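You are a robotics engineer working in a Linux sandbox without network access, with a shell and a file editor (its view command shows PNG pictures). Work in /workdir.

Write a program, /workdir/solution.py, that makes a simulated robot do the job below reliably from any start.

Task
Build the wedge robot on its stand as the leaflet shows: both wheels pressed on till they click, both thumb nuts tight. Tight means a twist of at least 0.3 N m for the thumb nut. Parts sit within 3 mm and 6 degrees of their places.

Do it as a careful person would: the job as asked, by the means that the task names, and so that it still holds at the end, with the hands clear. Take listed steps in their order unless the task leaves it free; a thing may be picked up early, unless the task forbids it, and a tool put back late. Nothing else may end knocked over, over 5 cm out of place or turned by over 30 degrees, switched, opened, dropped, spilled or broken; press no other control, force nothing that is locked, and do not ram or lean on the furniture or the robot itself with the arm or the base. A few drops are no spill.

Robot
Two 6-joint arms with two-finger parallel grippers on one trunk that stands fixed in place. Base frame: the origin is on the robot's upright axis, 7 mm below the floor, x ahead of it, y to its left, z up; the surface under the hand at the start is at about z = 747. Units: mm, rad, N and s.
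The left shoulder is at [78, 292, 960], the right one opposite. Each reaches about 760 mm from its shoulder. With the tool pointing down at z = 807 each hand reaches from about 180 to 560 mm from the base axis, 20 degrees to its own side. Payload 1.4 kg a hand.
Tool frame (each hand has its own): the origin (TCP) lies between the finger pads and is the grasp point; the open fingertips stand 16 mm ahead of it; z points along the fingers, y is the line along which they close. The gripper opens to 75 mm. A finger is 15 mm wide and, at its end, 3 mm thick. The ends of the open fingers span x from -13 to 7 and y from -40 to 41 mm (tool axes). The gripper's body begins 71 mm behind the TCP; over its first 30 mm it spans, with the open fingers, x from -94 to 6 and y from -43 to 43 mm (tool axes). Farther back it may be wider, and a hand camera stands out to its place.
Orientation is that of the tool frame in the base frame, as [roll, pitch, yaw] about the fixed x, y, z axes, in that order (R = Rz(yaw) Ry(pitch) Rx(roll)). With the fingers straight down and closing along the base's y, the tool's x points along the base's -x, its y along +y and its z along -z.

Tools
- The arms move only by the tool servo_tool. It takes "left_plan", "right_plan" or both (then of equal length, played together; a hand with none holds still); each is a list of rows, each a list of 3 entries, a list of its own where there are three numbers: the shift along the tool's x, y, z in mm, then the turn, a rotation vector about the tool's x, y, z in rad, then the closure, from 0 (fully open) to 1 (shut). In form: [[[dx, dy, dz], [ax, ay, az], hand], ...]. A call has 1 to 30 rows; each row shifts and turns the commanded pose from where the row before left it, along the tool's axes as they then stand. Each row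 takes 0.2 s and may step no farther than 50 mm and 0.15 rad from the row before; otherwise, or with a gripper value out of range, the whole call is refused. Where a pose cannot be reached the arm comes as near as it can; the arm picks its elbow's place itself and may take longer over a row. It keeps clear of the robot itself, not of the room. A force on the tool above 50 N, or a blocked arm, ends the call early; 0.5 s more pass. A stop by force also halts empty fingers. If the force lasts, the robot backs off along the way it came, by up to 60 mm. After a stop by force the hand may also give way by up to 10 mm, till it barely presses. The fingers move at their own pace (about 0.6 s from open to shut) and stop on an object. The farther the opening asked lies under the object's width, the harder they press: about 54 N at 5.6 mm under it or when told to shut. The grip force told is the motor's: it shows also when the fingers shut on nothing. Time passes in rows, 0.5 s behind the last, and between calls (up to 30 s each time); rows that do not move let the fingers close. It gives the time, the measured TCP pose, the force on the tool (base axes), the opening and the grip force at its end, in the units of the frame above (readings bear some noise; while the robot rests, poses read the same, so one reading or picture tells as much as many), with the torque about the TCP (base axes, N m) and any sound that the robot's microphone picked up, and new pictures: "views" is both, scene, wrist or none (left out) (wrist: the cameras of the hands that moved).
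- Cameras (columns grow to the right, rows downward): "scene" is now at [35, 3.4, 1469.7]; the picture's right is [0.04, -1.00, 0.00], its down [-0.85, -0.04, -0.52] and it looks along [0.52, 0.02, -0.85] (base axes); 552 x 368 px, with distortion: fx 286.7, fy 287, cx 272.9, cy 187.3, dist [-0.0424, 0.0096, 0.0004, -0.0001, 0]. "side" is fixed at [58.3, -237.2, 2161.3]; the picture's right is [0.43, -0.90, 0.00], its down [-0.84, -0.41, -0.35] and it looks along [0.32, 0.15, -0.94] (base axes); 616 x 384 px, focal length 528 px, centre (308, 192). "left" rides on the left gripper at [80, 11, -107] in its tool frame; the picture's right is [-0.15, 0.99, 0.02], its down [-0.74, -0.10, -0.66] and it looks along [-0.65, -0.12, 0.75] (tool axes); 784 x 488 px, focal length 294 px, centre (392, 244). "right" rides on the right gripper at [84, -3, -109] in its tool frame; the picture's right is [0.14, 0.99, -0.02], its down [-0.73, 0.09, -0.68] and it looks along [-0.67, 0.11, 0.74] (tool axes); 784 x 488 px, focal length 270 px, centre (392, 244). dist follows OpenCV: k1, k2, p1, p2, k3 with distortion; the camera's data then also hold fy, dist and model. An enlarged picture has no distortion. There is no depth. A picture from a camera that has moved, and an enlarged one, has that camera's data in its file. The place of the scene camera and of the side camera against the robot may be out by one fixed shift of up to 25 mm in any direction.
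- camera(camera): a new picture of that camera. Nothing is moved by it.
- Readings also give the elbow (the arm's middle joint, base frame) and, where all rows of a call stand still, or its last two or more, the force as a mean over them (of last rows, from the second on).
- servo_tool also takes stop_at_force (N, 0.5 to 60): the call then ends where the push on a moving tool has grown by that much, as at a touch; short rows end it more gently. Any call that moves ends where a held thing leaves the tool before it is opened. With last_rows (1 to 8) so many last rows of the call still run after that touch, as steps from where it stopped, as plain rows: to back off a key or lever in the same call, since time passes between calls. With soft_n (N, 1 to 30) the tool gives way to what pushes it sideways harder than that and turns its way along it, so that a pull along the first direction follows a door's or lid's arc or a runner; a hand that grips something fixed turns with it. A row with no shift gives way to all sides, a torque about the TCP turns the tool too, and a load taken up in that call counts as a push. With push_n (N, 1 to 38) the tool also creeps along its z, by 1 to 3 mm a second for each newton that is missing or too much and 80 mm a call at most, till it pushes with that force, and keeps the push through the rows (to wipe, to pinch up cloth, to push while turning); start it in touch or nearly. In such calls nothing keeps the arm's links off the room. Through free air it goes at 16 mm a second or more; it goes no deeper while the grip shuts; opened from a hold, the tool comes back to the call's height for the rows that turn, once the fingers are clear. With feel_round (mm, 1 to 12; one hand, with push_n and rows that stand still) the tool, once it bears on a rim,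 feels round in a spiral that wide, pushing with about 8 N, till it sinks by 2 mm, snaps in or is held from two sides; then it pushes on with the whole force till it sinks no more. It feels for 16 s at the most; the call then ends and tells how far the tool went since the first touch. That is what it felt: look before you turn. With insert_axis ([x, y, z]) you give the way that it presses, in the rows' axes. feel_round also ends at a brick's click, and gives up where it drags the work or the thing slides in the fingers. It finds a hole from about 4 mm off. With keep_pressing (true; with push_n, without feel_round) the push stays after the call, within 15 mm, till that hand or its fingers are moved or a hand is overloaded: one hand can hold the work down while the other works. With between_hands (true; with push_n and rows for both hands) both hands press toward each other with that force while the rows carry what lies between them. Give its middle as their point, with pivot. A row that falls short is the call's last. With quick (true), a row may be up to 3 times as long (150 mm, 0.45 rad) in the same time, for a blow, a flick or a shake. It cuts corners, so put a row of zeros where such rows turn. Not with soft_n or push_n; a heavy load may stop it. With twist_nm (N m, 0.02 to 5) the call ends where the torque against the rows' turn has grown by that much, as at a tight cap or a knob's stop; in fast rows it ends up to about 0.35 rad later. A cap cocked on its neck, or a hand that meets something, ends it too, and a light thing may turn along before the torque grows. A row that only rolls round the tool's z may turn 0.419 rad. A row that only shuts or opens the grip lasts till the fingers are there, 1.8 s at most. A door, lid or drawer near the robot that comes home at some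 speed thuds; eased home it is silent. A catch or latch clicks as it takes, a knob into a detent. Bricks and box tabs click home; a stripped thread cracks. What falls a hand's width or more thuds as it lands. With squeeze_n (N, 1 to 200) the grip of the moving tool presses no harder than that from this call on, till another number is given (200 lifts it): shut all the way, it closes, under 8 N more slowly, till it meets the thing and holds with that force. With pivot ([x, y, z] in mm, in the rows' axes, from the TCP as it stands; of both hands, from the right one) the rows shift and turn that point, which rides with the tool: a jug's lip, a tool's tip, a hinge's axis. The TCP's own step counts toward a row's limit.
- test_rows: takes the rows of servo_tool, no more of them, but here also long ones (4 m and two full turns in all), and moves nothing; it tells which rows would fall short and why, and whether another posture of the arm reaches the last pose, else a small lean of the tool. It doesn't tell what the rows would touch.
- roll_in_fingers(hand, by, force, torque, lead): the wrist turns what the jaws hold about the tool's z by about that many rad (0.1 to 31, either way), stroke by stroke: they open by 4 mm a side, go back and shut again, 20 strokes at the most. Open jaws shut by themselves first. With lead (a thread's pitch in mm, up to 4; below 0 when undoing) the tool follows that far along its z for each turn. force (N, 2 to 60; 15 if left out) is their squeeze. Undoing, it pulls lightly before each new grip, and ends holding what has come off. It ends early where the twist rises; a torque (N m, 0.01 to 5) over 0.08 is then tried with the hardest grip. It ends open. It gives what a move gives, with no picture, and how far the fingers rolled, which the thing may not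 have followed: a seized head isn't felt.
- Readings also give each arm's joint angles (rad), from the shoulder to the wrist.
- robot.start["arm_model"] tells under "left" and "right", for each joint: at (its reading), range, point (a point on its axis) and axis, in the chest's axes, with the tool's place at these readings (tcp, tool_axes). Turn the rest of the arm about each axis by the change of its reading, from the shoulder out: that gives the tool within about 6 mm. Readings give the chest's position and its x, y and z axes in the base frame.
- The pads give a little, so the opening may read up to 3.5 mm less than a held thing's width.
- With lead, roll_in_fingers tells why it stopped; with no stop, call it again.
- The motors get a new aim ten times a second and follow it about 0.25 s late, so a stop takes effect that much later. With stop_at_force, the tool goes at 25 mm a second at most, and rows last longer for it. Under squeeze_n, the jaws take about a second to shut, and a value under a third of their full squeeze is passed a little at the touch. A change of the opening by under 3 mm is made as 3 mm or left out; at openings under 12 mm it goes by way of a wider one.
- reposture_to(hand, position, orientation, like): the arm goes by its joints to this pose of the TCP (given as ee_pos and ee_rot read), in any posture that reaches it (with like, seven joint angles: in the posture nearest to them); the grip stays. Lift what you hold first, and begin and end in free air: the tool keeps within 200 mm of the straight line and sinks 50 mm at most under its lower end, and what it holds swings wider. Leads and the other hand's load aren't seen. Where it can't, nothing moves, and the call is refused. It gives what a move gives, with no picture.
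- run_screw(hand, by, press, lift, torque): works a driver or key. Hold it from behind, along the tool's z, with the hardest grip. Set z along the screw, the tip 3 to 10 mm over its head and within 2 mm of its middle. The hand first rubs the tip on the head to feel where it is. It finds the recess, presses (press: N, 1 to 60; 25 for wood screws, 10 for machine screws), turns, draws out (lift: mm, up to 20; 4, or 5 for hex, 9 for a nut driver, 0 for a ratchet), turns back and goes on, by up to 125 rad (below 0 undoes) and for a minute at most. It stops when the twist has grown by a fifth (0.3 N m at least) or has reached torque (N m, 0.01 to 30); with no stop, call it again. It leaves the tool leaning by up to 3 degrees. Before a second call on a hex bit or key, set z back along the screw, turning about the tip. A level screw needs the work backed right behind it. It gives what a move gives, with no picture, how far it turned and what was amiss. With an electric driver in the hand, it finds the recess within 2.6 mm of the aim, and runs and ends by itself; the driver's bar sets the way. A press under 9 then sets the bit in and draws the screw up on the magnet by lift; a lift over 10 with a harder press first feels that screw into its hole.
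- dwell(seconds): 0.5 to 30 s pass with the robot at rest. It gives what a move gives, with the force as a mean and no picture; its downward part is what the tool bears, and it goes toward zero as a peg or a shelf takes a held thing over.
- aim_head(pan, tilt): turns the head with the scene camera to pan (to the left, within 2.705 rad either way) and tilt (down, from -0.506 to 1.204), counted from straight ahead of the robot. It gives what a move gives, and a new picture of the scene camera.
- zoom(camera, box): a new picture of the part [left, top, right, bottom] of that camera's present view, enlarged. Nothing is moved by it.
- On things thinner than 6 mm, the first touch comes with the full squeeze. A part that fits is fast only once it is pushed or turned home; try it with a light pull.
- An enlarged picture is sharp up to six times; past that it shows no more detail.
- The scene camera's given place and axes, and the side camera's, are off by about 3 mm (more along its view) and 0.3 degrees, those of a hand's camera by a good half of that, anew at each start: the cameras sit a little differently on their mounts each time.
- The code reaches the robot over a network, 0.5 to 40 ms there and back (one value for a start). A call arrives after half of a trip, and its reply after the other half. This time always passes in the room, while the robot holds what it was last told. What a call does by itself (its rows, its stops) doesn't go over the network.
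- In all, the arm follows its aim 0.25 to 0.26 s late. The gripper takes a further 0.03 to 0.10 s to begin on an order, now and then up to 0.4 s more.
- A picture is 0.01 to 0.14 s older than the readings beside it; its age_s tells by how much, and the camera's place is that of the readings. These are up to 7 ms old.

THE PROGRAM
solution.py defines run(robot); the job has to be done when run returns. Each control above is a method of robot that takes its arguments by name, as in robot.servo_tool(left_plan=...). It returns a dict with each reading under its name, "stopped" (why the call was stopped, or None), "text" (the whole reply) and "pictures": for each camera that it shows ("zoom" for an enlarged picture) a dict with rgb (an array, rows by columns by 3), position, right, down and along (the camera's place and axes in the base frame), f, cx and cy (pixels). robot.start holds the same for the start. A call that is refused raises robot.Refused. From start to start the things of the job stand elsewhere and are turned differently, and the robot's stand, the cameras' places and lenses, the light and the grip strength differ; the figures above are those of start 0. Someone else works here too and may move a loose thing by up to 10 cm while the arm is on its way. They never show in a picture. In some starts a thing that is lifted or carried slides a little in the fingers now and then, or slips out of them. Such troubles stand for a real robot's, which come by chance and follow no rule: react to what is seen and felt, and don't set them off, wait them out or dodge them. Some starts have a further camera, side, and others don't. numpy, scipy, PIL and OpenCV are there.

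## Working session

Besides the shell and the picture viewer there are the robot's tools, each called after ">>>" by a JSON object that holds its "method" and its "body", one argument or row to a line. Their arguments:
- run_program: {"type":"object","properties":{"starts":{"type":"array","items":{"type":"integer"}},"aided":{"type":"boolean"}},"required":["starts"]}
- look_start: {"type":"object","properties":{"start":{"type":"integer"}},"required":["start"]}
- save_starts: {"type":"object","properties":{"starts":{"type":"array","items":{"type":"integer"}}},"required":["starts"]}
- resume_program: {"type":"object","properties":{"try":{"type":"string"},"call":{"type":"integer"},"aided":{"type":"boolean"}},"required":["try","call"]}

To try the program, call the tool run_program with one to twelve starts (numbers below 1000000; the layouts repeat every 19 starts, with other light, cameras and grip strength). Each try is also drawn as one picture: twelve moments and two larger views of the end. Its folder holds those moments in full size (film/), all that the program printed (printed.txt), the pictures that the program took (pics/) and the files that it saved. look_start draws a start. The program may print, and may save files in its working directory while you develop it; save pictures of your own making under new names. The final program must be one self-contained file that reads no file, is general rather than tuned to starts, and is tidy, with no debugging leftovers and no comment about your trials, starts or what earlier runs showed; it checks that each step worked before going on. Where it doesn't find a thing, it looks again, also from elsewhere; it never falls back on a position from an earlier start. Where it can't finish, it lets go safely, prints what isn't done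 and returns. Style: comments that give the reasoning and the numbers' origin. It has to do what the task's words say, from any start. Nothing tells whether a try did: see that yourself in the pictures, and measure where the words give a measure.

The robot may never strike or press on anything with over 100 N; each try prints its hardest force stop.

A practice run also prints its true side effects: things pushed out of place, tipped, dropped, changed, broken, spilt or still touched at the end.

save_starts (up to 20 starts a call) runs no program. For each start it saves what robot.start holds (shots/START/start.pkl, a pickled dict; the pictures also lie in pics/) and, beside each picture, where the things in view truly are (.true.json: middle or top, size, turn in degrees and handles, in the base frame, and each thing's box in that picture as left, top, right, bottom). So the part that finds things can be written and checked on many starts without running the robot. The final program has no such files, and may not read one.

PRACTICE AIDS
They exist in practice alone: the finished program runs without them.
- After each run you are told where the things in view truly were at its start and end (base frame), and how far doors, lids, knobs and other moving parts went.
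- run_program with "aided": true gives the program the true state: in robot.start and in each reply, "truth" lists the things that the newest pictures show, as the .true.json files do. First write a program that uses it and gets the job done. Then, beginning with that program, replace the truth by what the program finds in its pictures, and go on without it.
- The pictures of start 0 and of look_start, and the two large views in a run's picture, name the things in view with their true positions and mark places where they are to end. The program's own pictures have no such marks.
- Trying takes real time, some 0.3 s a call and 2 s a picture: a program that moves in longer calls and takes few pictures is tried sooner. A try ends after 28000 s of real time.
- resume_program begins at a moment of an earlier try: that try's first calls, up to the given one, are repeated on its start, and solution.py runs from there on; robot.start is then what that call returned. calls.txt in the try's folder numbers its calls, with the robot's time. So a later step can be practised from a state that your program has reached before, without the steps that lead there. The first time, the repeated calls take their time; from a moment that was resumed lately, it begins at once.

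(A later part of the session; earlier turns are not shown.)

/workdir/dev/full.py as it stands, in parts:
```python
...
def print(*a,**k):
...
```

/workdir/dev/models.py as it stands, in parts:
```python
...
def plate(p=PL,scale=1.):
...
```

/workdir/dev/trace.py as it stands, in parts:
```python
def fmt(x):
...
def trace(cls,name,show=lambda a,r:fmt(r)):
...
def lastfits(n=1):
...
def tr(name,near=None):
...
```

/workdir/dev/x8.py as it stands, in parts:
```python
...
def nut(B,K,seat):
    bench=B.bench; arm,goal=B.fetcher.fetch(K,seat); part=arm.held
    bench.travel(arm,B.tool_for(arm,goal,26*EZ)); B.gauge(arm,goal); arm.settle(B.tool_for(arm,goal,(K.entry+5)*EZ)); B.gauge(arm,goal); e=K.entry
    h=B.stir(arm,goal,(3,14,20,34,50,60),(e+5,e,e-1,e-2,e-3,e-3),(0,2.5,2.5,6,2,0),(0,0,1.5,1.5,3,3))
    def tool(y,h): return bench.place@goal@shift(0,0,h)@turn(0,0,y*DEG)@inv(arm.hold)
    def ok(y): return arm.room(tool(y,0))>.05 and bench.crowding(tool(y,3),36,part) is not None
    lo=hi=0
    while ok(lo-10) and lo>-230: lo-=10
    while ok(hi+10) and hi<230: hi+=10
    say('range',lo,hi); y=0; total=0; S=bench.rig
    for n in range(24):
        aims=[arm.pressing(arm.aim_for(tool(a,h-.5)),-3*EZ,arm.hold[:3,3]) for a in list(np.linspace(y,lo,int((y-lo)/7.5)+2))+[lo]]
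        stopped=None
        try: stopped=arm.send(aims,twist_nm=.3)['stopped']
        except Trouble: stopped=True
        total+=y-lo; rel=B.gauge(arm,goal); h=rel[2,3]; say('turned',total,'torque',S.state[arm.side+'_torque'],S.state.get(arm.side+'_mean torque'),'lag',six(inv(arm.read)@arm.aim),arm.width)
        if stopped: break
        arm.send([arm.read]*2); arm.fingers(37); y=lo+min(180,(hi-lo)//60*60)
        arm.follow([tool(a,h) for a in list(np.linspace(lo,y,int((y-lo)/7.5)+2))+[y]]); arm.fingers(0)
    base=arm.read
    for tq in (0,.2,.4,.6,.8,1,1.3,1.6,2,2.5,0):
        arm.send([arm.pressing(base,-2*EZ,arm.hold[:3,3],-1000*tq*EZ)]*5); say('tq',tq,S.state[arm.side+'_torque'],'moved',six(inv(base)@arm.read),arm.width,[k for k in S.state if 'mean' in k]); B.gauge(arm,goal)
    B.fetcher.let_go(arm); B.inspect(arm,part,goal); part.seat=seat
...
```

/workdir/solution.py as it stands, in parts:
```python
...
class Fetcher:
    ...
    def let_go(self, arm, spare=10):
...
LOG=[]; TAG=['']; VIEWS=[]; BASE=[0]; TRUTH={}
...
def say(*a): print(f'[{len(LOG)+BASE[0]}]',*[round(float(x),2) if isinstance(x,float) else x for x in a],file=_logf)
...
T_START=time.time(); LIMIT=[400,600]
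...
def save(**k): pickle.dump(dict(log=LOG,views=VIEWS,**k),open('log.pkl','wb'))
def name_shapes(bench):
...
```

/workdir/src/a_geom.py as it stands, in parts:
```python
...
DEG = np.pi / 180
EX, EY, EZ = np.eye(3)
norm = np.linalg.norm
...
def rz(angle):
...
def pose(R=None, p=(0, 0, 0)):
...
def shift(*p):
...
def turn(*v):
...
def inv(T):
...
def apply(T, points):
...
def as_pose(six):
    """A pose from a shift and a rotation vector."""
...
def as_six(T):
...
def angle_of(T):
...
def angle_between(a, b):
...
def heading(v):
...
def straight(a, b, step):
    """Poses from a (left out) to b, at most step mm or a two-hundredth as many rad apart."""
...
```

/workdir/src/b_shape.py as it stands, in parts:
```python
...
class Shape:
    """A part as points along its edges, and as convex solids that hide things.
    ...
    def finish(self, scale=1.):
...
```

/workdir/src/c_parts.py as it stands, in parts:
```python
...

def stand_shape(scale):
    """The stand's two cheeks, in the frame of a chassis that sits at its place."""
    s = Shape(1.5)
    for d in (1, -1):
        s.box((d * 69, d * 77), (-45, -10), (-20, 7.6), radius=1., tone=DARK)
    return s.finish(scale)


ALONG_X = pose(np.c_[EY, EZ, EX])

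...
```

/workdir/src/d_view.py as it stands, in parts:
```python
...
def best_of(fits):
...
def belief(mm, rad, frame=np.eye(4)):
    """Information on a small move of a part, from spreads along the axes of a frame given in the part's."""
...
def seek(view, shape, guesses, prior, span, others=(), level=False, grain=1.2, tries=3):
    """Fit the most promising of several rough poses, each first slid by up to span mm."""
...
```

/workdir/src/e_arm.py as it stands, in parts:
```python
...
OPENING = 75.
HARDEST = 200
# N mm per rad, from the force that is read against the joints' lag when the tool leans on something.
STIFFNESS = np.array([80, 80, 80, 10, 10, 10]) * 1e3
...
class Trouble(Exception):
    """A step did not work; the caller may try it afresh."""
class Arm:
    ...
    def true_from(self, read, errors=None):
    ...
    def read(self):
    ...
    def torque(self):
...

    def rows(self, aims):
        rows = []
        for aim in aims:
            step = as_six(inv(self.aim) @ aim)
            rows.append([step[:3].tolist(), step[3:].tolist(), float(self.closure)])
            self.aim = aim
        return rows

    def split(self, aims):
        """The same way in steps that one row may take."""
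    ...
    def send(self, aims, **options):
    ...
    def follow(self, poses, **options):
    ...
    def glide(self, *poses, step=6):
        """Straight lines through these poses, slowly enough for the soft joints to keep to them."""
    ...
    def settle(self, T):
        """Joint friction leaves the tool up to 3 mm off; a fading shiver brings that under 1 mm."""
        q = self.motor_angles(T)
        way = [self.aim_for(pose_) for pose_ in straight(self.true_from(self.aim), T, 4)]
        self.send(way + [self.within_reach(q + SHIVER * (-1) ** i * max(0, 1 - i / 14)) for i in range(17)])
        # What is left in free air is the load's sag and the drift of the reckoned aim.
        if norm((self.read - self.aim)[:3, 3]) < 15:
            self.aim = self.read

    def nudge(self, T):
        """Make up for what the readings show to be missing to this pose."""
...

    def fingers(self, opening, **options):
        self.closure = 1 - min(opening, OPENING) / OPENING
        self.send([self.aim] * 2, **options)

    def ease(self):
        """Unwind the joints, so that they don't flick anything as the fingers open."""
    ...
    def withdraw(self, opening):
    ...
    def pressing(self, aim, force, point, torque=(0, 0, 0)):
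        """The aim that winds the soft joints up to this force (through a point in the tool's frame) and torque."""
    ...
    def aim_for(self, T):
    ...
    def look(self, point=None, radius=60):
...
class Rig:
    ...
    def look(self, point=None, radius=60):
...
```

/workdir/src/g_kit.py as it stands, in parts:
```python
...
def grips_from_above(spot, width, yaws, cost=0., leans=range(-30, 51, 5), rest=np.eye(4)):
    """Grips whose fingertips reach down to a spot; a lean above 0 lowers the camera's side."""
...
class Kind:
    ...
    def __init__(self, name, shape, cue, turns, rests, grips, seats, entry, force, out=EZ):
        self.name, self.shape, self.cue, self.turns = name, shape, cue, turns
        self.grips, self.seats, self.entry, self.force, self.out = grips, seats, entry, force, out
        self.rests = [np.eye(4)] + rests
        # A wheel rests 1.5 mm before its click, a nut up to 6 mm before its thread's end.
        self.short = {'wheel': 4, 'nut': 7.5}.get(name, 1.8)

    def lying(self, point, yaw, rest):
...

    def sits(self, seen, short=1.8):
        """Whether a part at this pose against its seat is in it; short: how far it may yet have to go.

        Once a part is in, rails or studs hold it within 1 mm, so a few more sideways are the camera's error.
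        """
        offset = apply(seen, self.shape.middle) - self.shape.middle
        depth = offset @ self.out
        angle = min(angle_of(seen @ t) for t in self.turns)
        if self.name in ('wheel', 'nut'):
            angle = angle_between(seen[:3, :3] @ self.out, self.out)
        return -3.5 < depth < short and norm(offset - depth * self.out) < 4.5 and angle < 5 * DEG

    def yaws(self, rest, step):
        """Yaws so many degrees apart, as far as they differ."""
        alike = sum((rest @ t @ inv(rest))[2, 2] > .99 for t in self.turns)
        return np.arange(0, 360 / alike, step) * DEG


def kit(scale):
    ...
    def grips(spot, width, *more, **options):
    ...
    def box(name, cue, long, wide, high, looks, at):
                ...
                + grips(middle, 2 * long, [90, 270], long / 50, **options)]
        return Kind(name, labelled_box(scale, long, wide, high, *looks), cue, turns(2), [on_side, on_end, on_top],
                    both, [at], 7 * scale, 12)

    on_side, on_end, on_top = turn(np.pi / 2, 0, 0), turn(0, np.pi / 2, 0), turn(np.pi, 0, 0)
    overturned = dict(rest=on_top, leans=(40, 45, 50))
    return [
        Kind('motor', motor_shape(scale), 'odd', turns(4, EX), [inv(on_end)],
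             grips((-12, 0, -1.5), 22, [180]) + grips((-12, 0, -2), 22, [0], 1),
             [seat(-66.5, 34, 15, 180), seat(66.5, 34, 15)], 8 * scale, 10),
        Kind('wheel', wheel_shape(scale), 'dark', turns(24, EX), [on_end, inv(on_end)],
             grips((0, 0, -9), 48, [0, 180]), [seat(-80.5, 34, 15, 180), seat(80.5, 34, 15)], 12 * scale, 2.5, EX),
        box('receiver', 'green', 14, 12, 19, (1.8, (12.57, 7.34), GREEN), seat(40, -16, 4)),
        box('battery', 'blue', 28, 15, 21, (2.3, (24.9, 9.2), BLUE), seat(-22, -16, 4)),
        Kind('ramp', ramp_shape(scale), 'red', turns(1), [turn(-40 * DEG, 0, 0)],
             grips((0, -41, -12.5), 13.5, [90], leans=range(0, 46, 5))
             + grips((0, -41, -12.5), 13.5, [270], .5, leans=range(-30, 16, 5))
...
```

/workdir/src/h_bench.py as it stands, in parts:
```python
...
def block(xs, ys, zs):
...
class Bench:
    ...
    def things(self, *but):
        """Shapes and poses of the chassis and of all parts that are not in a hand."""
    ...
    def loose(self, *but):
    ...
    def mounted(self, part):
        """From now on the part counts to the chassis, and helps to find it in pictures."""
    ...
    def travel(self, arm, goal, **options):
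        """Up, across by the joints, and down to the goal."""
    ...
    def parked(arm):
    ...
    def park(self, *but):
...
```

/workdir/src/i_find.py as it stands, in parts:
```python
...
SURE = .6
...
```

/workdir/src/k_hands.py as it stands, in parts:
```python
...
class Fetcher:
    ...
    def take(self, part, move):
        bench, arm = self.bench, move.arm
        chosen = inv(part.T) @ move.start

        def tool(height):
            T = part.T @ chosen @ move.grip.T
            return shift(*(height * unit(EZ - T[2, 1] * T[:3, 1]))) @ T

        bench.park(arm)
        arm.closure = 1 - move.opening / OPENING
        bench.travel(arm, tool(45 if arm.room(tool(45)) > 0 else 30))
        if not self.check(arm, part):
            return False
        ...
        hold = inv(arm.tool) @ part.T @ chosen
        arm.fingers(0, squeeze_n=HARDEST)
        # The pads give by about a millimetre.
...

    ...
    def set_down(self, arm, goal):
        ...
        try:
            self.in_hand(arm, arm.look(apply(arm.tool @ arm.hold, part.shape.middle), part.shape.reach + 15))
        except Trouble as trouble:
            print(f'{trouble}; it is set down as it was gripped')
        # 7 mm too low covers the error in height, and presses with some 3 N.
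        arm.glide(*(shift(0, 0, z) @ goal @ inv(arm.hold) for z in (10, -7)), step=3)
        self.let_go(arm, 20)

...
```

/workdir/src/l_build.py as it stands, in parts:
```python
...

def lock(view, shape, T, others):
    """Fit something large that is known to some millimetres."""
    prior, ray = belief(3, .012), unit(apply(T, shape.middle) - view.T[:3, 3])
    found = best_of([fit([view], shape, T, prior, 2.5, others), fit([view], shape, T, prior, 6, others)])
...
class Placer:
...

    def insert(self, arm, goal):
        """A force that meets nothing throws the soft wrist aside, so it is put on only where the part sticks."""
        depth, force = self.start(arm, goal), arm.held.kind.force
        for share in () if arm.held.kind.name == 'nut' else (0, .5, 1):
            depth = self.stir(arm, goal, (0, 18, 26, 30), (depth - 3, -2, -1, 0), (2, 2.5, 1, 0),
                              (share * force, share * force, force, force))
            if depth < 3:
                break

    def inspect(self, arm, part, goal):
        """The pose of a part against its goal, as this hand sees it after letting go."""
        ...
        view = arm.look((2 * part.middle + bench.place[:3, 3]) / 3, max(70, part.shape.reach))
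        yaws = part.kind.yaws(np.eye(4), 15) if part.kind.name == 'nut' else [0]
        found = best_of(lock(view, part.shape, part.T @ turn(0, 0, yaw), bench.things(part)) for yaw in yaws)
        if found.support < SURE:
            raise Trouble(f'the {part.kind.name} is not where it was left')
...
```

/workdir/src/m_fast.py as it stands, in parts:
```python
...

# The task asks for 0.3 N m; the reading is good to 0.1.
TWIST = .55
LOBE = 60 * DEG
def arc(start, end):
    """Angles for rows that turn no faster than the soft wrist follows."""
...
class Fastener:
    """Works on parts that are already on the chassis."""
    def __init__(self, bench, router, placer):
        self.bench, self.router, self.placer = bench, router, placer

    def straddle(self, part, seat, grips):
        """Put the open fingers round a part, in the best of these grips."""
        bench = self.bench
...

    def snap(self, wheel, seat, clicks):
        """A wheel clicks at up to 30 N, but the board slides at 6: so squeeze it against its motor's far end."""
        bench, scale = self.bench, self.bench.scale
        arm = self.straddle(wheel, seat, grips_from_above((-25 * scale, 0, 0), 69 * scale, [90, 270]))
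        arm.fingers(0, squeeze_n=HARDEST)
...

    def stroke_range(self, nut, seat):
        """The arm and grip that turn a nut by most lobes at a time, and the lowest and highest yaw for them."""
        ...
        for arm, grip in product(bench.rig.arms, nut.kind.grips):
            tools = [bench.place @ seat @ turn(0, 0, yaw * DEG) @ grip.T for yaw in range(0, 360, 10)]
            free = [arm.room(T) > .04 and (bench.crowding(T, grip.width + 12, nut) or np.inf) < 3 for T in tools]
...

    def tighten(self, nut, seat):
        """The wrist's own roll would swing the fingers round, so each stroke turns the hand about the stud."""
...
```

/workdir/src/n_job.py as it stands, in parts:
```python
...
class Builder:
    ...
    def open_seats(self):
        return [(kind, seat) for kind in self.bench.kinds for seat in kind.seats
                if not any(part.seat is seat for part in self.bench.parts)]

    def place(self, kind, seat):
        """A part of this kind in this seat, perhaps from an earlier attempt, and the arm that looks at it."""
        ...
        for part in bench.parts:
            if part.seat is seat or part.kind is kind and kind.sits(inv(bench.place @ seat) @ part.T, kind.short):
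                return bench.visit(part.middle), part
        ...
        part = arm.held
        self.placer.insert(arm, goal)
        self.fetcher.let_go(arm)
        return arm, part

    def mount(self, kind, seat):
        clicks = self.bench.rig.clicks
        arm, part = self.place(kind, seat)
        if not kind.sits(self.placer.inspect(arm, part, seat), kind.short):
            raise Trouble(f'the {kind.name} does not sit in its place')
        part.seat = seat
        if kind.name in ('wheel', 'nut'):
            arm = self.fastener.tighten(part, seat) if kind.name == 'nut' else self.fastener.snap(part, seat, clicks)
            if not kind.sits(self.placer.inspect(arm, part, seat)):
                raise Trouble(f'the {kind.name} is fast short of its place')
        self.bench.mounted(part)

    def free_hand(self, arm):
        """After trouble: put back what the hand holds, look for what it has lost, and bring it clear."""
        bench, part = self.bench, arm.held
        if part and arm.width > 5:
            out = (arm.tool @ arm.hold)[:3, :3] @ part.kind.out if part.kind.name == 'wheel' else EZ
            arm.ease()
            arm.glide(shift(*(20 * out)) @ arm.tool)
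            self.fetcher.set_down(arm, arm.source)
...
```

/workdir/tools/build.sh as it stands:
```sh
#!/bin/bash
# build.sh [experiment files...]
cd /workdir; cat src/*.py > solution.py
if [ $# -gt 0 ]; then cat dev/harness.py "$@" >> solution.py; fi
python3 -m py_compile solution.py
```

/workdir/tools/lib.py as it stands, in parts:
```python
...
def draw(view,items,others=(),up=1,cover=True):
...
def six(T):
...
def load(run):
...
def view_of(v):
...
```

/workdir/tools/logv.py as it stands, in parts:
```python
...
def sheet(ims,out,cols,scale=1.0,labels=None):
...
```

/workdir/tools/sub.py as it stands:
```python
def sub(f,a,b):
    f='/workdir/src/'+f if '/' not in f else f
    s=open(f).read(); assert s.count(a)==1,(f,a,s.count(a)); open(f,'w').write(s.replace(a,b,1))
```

```bash
cd /workdir && cat > tmp/ed.py <<'E'
exec(open('tools/sub.py').read())
sub('e_arm.py','''    def rows(self, aims):
        rows = []
        for aim in aims:
            step = as_six(inv(self.aim) @ aim)
            rows.append([step[:3].tolist(), step[3:].tolist(), float(self.closure)])
            self.aim = aim
        return rows''','''    def rows(self, aims):
        """The robot rounds each row, so they are rounded here first and the aim is reckoned from that."""
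        rows = []
        for aim in aims:
            step = as_six(inv(self.aim) @ aim)
            step = np.r_[step[:3].round(1), step[3:].round(3)]
            rows.append([step[:3].tolist(), step[3:].tolist(), float(self.closure)])
            self.aim = self.aim @ as_pose(step)
        return rows''')
sub('e_arm.py',"# What is left in free air is the load's sag and the drift of the reckoned aim.","# What is left in free air is the load's sag.")
sub('g_kit.py',"grips((-12, 0, -1.5), 22, [180]) + grips((-12, 0, -2), 22, [0], 1),","grips((-13, 0, 1.5), 22, [180]) + grips((-16, 0, 1.5), 22, [180], .3) + grips((-13, 0, 1.5), 22, [0], 1),")
sub('g_kit.py','''        # A wheel rests 1.5 mm before its click, a nut up to 6 mm before its thread's end.
        self.short = {'wheel': 4, 'nut': 7.5}.get(name, 1.8)
''','')
s=open('src/g_kit.py').read()
a,b=s.index('    def sits('),s.index('    def yaws(')
s=s[:a]+'''    def misfit(self, seen):
        """How far out, aside and askew a part is, from its pose against its seat."""
        offset = apply(seen, self.shape.middle) - self.shape.middle
        depth = offset @ self.out
        angle = min(angle_of(seen @ t) for t in self.turns)
        if self.name in ('wheel', 'nut'):
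            angle = angle_between(seen[:3, :3] @ self.out, self.out)
        return depth, norm(offset - depth * self.out), angle

    def started(self, seen):
        """Once a part is in, rails or studs hold it within 1 mm, so a few more aside are the camera's error."""
        depth, aside, angle = self.misfit(seen)
        return -4 < depth < min(self.entry - 2, 8) and aside < 4.5 and angle < 8 * DEG

    def home(self, seen):
        """Well within the task's 3 mm and 6 degrees."""
        depth, _, angle = self.misfit(seen)
        return self.started(seen) and depth < 2 and angle < 5 * DEG

'''+s[b:]
open('src/g_kit.py','w').write(s)
s=open('src/c_parts.py').read()
a,b=s.index('def stand_shape'),s.index('ALONG_X =')
s=s[:a]+'''def board_shape(scale):
    s = Shape(4.)
    s.box((-390, 390), (-165, 165), (-9, 0))
    return s.finish(scale)


'''+s[b:]
open('src/c_parts.py','w').write(s)
sub('l_build.py','''def lock(view, shape, T, others):
    """Fit something large that is known to some millimetres."""
    prior, ray = belief(3, .012), unit''','''def lock(view, shape, T, others, spin=.012):
    """Fit something that is known to some millimetres, and to spin rad about its z."""
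    prior, ray = belief(3, (.012, .012, spin)), unit''')
sub('l_build.py','''        yaws = part.kind.yaws(np.eye(4), 15) if part.kind.name == 'nut' else [0]
        found = best_of(lock(view, part.shape, part.T @ turn(0, 0, yaw), bench.things(part)) for yaw in yaws)
''','''        yaws, spin = (part.kind.yaws(np.eye(4), 20), .2) if part.kind.name == 'nut' else ([0], .012)
        found = best_of(lock(view, part.shape, part.T @ turn(0, 0, yaw), bench.things(part), spin) for yaw in yaws)
''')
s=open('src/m_fast.py').read()
s=s.replace('''# The task asks for 0.3 N m; the reading is good to 0.1.
TWIST = .55''','''# The task asks for 0.3 N m. A reading is good to 0.1, and the thread bears over 1.
TWIST = .58''')
s=s.replace('''        self.bench, self.router, self.placer = bench, router, placer
''','''        self.bench, self.router, self.placer = bench, router, placer
        self.board = bench.board
        self.origin = self.on_board()
''')
a,b=s.index('    def straddle('),s.index('    def snap(')
s=s[:a]+'''    def approach(self, part, grips, spare=12):
        """Bring a hand down to a seated part in the best of these grips, open by so much more than it needs."""
        bench = self.bench
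        holds = self.router.holds(part, bench.place @ part.seat, [spare], grips)
        if not holds:
            raise Trouble(f'there is no room for a hand at the mounted {part.kind.name}')
        arm, grip = min(holds, key=lambda key: holds[key][0] + key[1].cost + bench.parked(key[0]))
        bench.park(arm)
        arm.closure = 1 - holds[arm, grip][2] / OPENING

        def tool(height):
            return bench.place @ part.seat @ shift(0, 0, height) @ grip.T

        bench.travel(arm, tool(32))
        self.placer.inspect(arm, part, part.seat)
        arm.settle(tool(28))
        arm.glide(tool(0), step=4)
        arm.nudge(tool(0))
        if arm.tool[2, 3] > tool(5)[2, 3]:
            raise Trouble(f'the fingers came down on the {part.kind.name}')
        return arm

    def press(self, part):
        """The pockets grip their parts with a few newtons: push one that stands proud home with the fingertips."""
        spot = (-13 * (part.kind.name == 'motor'), 0, part.shape.corners[:, 2].max() + 6)
        arm = self.approach(part, grips_from_above(spot, 0, [0, 180]), 0)
        down = arm.aim_for(shift(0, 0, -7) @ arm.true_from(arm.aim))
        arm.send(straight(arm.aim, down, 2) + [arm.pressing(down, -force * EZ, 16 * EZ) for force in range(0, 21, 2)])
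        arm.withdraw(OPENING)
        return arm

'''+s[b:]
s=s.replace("def snap(self, wheel, seat, clicks):","def snap(self, wheel, clicks):").replace("self.straddle(wheel, seat, grips","self.approach(wheel, grips")
s=s.replace("def stroke_range(self, nut, seat):","def stroke_range(self, nut):").replace("tools = [bench.place @ seat @","tools = [bench.place @ nut.seat @")
a=s.index('    def tighten(')
s=s[:a]+'''    def tighten(self, nut):
        """The wrist's own roll would swing the fingers round, so each stroke turns the hand about the stud."""
        bench, seat = self.bench, nut.seat
        arm, grip, low, high = self.stroke_range(nut)
        seen = inv(bench.place @ seat) @ nut.T

        def tool(yaw, lift=0):
            return bench.place @ seat @ shift(0, 0, seen[2, 3] + lift) @ turn(0, 0, yaw) @ grip.T

        def flats():
            return high - (high - heading(seen[:3, 0])) % LOBE

        bench.park(arm)
        arm.closure = 1 - (grip.width + 12) / OPENING
        bench.travel(arm, tool(flats(), 25))
        first = seen = self.placer.inspect(arm, nut, seat)
        arm.settle(tool(flats(), 20))
        idle, turns = [.05], 0.
        # The thread's pitch is 1 mm, and the nut's height is seen to 2 mm.
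        while turns < first[2, 3] - seen[2, 3] + 5:
            yaw = flats()
            arm.glide(tool(yaw))
            arm.nudge(tool(yaw))
            arm.fingers(0)
            if abs(arm.width + 1 - grip.width) > 4.5:
                raise Trouble('the fingers missed the nut')
            # Till the thread has caught, the nut is pressed lightly on it.
            if self.stroke(arm, tool, yaw, low, idle, 2. * (turns < 1.2 and first[2, 3] > 2)):
                arm.withdraw(grip.width + 12)
                return arm
            turns += (yaw - low) / (2 * np.pi)
            arm.ease()
            arm.fingers(grip.width + 12)
            arm.follow([tool(a) for a in arc(low, high - (high - low) % LOBE)])
            seen = self.placer.inspect(arm, nut, seat)
        raise Trouble('the nut turns without going down')

    @staticmethod
    def stroke(arm, tool, yaw, end, idle, press):
        """Turn from yaw to end unless the nut comes tight; tells whether it did.

        Once it is down, the twist grows by 0.016 N m a degree, so the steps shrink. idle
        collects the readings of the free turning, which are the joints' friction.
        """
        twist, down = 0., False
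        while yaw > end:
            angles = arc(yaw, max(end, yaw - (np.interp(twist, (.1, .45), (12, 3)) if down else 45) * DEG))
            aims = [arm.pressing(arm.aim_for(tool(a)), -press * EZ, 10 * EZ) for a in angles]
            yaw = angles[-1]
            stopped = arm.send(aims, **({} if down else dict(twist_nm=.3)))['stopped']
            if stopped:
                yaw += as_six(arm.tool @ inv(tool(yaw)))[5]
            before, twist = twist, arm.torque[2] - max(0, np.median(idle))
            if (before + twist) / 2 > TWIST:
                return True
            down = down or stopped or twist > .12
            if not down:
                idle.append(arm.torque[2])
        return False

    def on_board(self):
        """The chassis's pose on the board, as the head sees both."""
        bench, rig = self.bench, self.bench.rig
        bench.park()
        flat = belief((10, 10, .1), (.001, .001, .03))
        level = pose(rz(heading(bench.place[:3, 0])), np.r_[bench.place[:2, 3], bench.board_z + 20 * bench.scale])
        chassis = seek(rig.look(apply(level, (0, -15, 15)), 105), bench.assembly,
                       [level @ turn(0, 0, yaw * DEG) for yaw in (-2, 0, 2)], flat, 12, bench.loose(), level=True)
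        board = seek(rig.look(self.board[:3, 3], 270), board_shape(bench.scale), [self.board], flat, 12,
                     bench.things() + [(bench.shelf, np.eye(4))], level=True, grain=2)
        if chassis.support < SURE - .1:
            raise Trouble('the head does not see the chassis on its stand')
        # A board that is too like the table to be found is taken to have stayed.
        if board.support > .4:
            self.board = board.T
        return inv(self.board) @ chassis.T

    def centre(self, plate):
        """The stand holds the chassis only from the sides; slide it back to its place by the plate's handle."""
        for _ in range(4):
            drift = (inv(self.origin) @ self.on_board())[1, 3]
            if abs(drift) < 1.2:
                return
            arm = self.approach(plate, plate.kind.grips)
            arm.fingers(0)
            way, start = -np.sign(drift) * self.bench.place[:3, 1], arm.tool
            for lead in np.arange(abs(drift), abs(drift) + 24, 1.5):
                arm.glide(shift(*(lead * way)) @ start, step=2)
                if (arm.tool - start)[:3, 3] @ way > abs(drift):
                    break
            arm.withdraw(arm.width + 12)
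        raise Trouble('the chassis does not come back to its place')
'''
s=s.replace("arm.fingers(0, squeeze_n=HARDEST)","arm.fingers(0)")
open('src/m_fast.py','w').write(s)
sub('k_hands.py',"arm.fingers(0, squeeze_n=HARDEST)","arm.fingers(0)")
sub('e_arm.py',"HARDEST = 200\n","")
sub('e_arm.py','''    def fingers(self, opening, **options):
        self.closure = 1 - min(opening, OPENING) / OPENING
        self.send([self.aim] * 2, **options)''','''    def fingers(self, opening):
        self.closure = 1 - min(opening, OPENING) / OPENING
        self.send([self.aim] * 2)''')
sub('m_fast.py','''16 * EZ) for force in range(0, 21, 2)])
        arm.withdraw(OPENING)''','''16 * EZ) for force in range(0, 21, 2)])
        arm.withdraw(0)
        arm.fingers(OPENING)''')
sub('k_hands.py','''        except Trouble as trouble:
            print(f'{trouble}; it is set down as it was gripped')''','''        except Trouble as trouble:
            if arm.width < 5:
                raise
            print(f'{trouble}; it is set down as it was gripped')''')
s=open('src/n_job.py').read()
s=s.replace("if not any(part.seat is seat for part in self.bench.parts)]","if not any(part.seat is seat and part.done for part in self.bench.parts)]")
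s=s.replace("kind.sits(inv(bench.place @ seat) @ part.T, kind.short)","kind.started(inv(bench.place @ seat) @ part.T)")
a,b=s.index('    def mount('),s.index('    def free_hand(')
s=s[:a]+'''    def mount(self, kind, seat):
        """A part that has started in its seat is never pulled out again, as that would lift the chassis."""
        clicks = self.bench.rig.clicks
        arm, part = self.place(kind, seat)
        seen = self.placer.inspect(arm, part, seat)
        if not kind.started(seen):
            raise Trouble(f'the {kind.name} does not sit in its place')
        part.seat = seat
        if kind.name == 'nut':
            seen = self.placer.inspect(self.fastener.tighten(part), part, seat)
        elif kind.name == 'wheel':
            seen = self.placer.inspect(self.fastener.snap(part, clicks), part, seat)
        elif kind.misfit(seen)[0] > 1.2 or not kind.home(seen):
            seen = self.placer.inspect(self.fastener.press(part), part, seat)
        if not kind.home(seen):
            raise Trouble(f'the {kind.name} stays short of its place')
        self.bench.mounted(part)

'''+s[b:]
s=s.replace('''        bench, part = self.bench, arm.held
        if part and arm.width > 5:''','''        bench, part = self.bench, arm.held
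        if part:
            arm.fingers(0)
        if part and arm.width > 5:''')
open('src/n_job.py','w').write(s)
E
python3 tmp/ed.py; cat > tmp/t.py <<'E'
exec(open('/workdir/tools/lib.py').read())
ims=[];lab=[]
for run in sorted(glob.glob('runs/016*')+glob.glob('runs/022*')):
    D=load(run); V=view_of(D['views'][0]); s=D.get('scale',.96)
    v=[v for v in D['views'] if v['camera']=='scene' and any(x[0]=='chassis' for x in v['fits'])][0]
    T=v['T']@max(v['fits'],key=lambda x:x[2])[1]; s=.96; B=T@shift(0,-10*s,-20*s); oth=[(block((-200,168),(-408,408),(0,901)),np.eye(4))]
    F=seek(V,board_shape(s),[B],belief((10,10,.1),(.001,.001,.03)),12,oth,level=True,grain=2)
    print(run[5:],'%.2f %.0f'%(F.support,F.length),six(inv(B)@F.T)[[0,1,5]]); ims.append(draw(V,[(board_shape(s),F.T)],oth)); lab.append(run[9:])
sheet(ims[:6],'tmp/a.png',3,1,lab)
E
python3 tmp/t.py
```

```text
Traceback (most recent call last):
  File "/workdir/tmp/t.py", line 5, in <module>
    v=[v for v in D['views'] if v['camera']=='scene' and any(x[0]=='chassis' for x in v['fits'])][0]
      ~~~~~~~~~~~~~~~~~~~~~~~~~~~~~~~~~~~~~~~~~~~~~~~~~~~~~~~~~~~~~~~~~~~~~~~~~~~~~~~~~~~~~~~~~~~^^^
IndexError: list index out of range
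```

View /workdir/tmp/a.png

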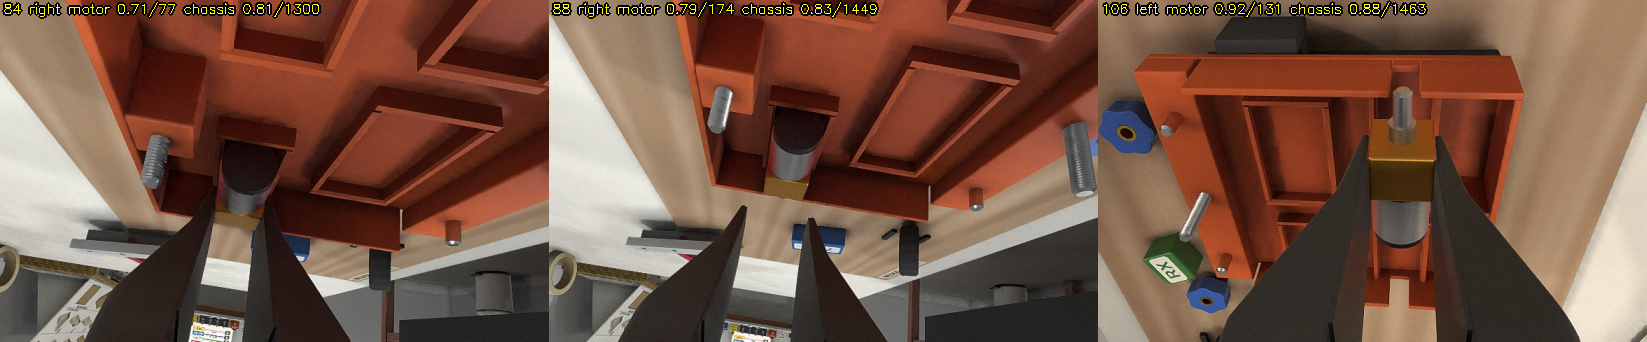

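```bash
cd /workdir && sed -i "s/    v=\[v for v in D\['views'\] if v\['camera'\]=='scene'.*/    v=D['views'][1]/; s/T=v\['T'\]@max(v\['fits'\],key=lambda x:x\[2\])\[1\]/T=v['T']@max(v['fits'],key=lambda x:x[2])[1] if v.get('fits') else D['place']/" tmp/t.py && python3 tmp/t.py | paste - - -
```

```text
016_start20 0.92 2414 [ 0.31  1.9  -0.06]	016_start22 0.96 1405 [0.31 0.13 0.08]	016_start24 0.87 1976 [ 0.04  1.27 -0.34]
016_start26 0.83 2093 [ 1.41  1.35 -0.27]	016_start27 0.80 2259 [ 1.12  2.32 -0.18]	016_start28 0.83 2852 [-0.11  2.1   0.08]
016_start29 0.81 2941 [ 0.12  1.81 -0.01]	016_start33 0.78 2427 [-0.28  1.74  0.23]	022_start2 0.91 2672 [0.65 1.85 0.12]
022_start37 0.88 2949 [ 0.59 -3.32  0.02]	022_start38 0.67 2906 [-0.27  0.3  -0.51]	022_start4 0.78 2940 [-0.24  1.99  0.03]
```

View /workdir/tmp/a.png

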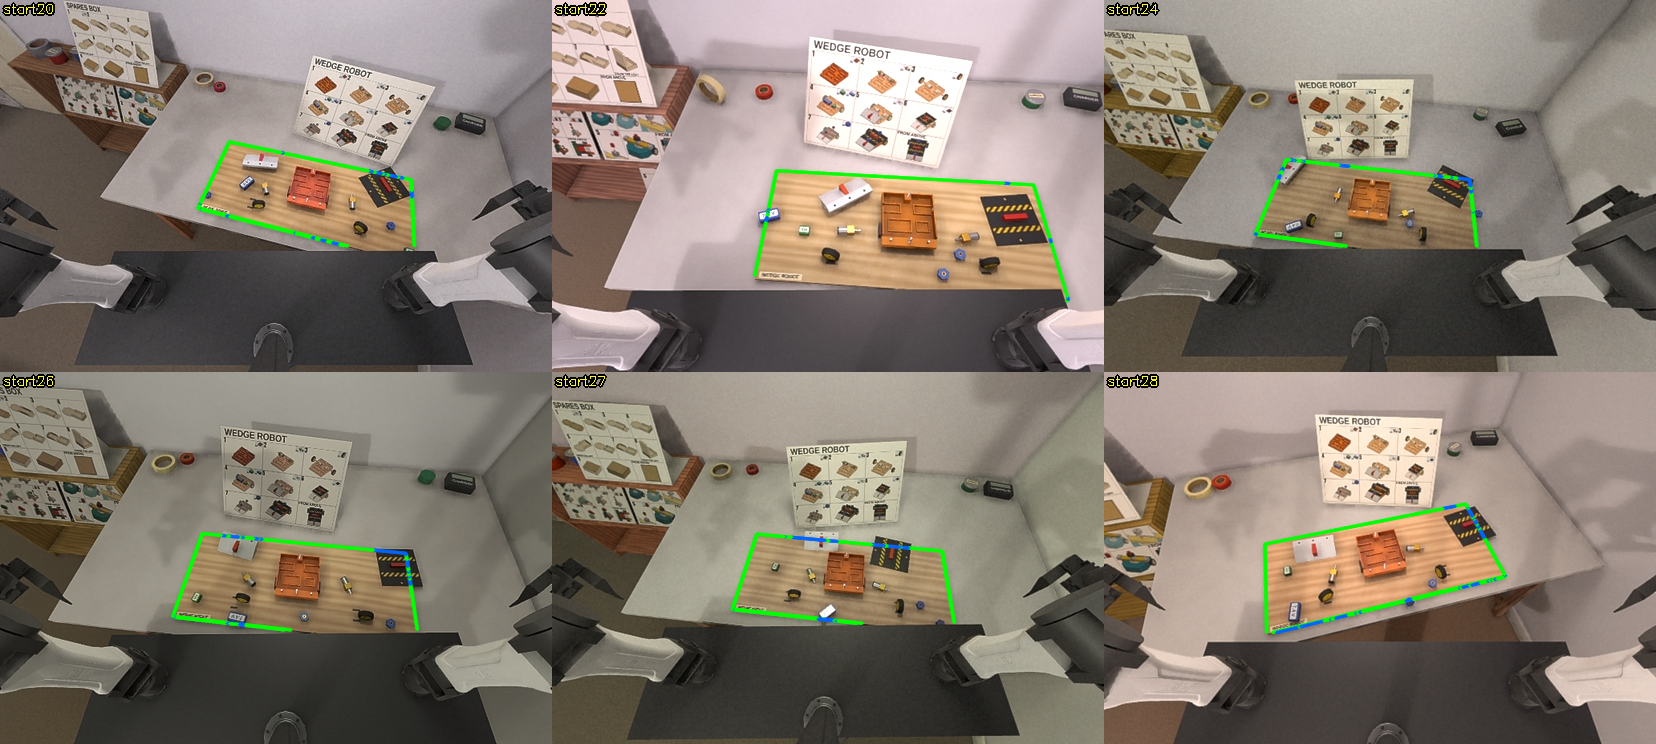

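```bash
cd /workdir && cat > tmp/ed.py <<'E'
exec(open('tools/sub.py').read())
sub('l_build.py','''    def insert(self, arm, goal):
        """A force that meets nothing throws the soft wrist aside, so it is put on only where the part sticks."""
        depth, force = self.start(arm, goal), arm.held.kind.force
''','''    def push_in(self, arm, goal, depth):
        """A force that meets nothing throws the soft wrist aside, so it is put on only where the part sticks."""
        force = arm.held.kind.force
''')
sub('l_build.py','''            if depth < 3:
                break
''','''            if depth < 3:
                break
        self.fetcher.let_go(arm)
''')
sub('n_job.py','''        self.placer.insert(arm, goal)
        self.fetcher.let_go(arm)
''','''        self.placer.push_in(arm, goal, self.placer.start(arm, goal))
''')
sub('m_fast.py','''    def snap(self,''','''    def wiggle(self, part):
        """Work a part that has stuck on its studs down by its handle."""
        arm = self.approach(part, part.kind.grips)
        arm.fingers(0)
        seat = self.bench.place @ part.seat
        T = min((part.T @ t for t in part.kind.turns), key=lambda T: angle_of(inv(seat) @ T))
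        arm.held, arm.hold = part, inv(arm.tool) @ T
        self.placer.push_in(arm, part.seat, (inv(seat) @ T)[2, 3])
        return arm

    def snap(self,''')
sub('n_job.py','''        if kind.name == 'nut':
            seen = self.placer.inspect(self.fastener.tighten(part), part, seat)
        elif kind.name == 'wheel':
            seen = self.placer.inspect(self.fastener.snap(part, clicks), part, seat)
        elif kind.misfit(seen)[0] > 1.2 or not kind.home(seen):
            seen = self.placer.inspect(self.fastener.press(part), part, seat)
        if not kind.home(seen):''','''        arm = self.fastener.finish(part, seen, clicks)
        if arm and not kind.home(self.placer.inspect(arm, part, seat)):''')
sub('m_fast.py','''    def approach(self,''','''    def finish(self, part, seen, clicks):
        """Do what a part that was seen at this pose in its seat still needs; returns the arm that did it, if any."""
        kind = part.kind
        if kind.name == 'nut':
            return self.tighten(part)
        if kind.name == 'wheel':
            return self.snap(part, clicks)
        if kind.name in ('ramp', 'plate'):
            return None if kind.home(seen) else self.wiggle(part)
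        return None if kind.home(seen) and kind.misfit(seen)[0] < 1.2 else self.press(part)

    def approach(self,''')
sub('n_job.py','''        if part and arm.width > 5:
            out =''','''        if part and part.seat is not None:
            self.fetcher.let_go(arm)
        elif part and arm.width > 5:
            out =''')
E
python3 tmp/ed.py; cat > dev/full.py <<'E'
LIMIT[:]=[1300,4500]
_print=print
def print(*a,**k):
    _print(*[str(x)[:90] for x in a],**k) if not k else _print(*a,**k)
    if not k: say('PRINT',*a)
BENCH=[]
_survey=survey
def survey(rig):
    b=_survey(rig); name_shapes(b); BENCH.append(b); say('scale',b.scale*100,fmt(b.place)); return b
trace(Fastener,'stroke_range',lambda a,r:f'{r[0].side} {r[1].cost} {r[2]/DEG:.0f} {r[3]/DEG:.0f}')
_ob=Fastener.on_board
def ob(self):
    r=_ob(self); say('on_board',fmt(r),'board',fmt(self.board),lastfits(2),tr('plate'),tr('chassis'),tr('board')); return r
Fastener.on_board=ob
for n in('press','wiggle','snap'): trace(Fastener,n)
trace(Bench,'mounted',lambda a,r:f'{a[0].kind.name} t={time.time()-T_START:.0f}'); trace(Finder,'add',lambda a,r:fmt(a[0]))
_stroke=Fastener.stroke
def stroke(self,arm,*a,**k):
    n=len(LOG); T=arm.tool; r=_stroke(arm,*a,**k)
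    say('stroke',' '.join(f"{-as_six(e['tool'][arm.side]@inv(T))[5]/DEG:.0f}:{e['state'][arm.side+'_torque'][2]*100:.0f}" for e in LOG[n:]),'w',arm.width); return r
Fastener.stroke=stroke
_run=run
def run(robot):
    try: _run(robot)
    except (Exception,Halt): say(traceback.format_exc()[-700:]); _print('CRASH',traceback.format_exc()[-200:])
    finally: save(place=BENCH and BENCH[0].place,scale=BENCH[0].scale if BENCH else .96)
E
tools/build.sh dev/trace.py dev/full.py; python3 -m pyflakes solution.py 2>&1 | head
```

```text
python3.13: No module named pyflakes
```

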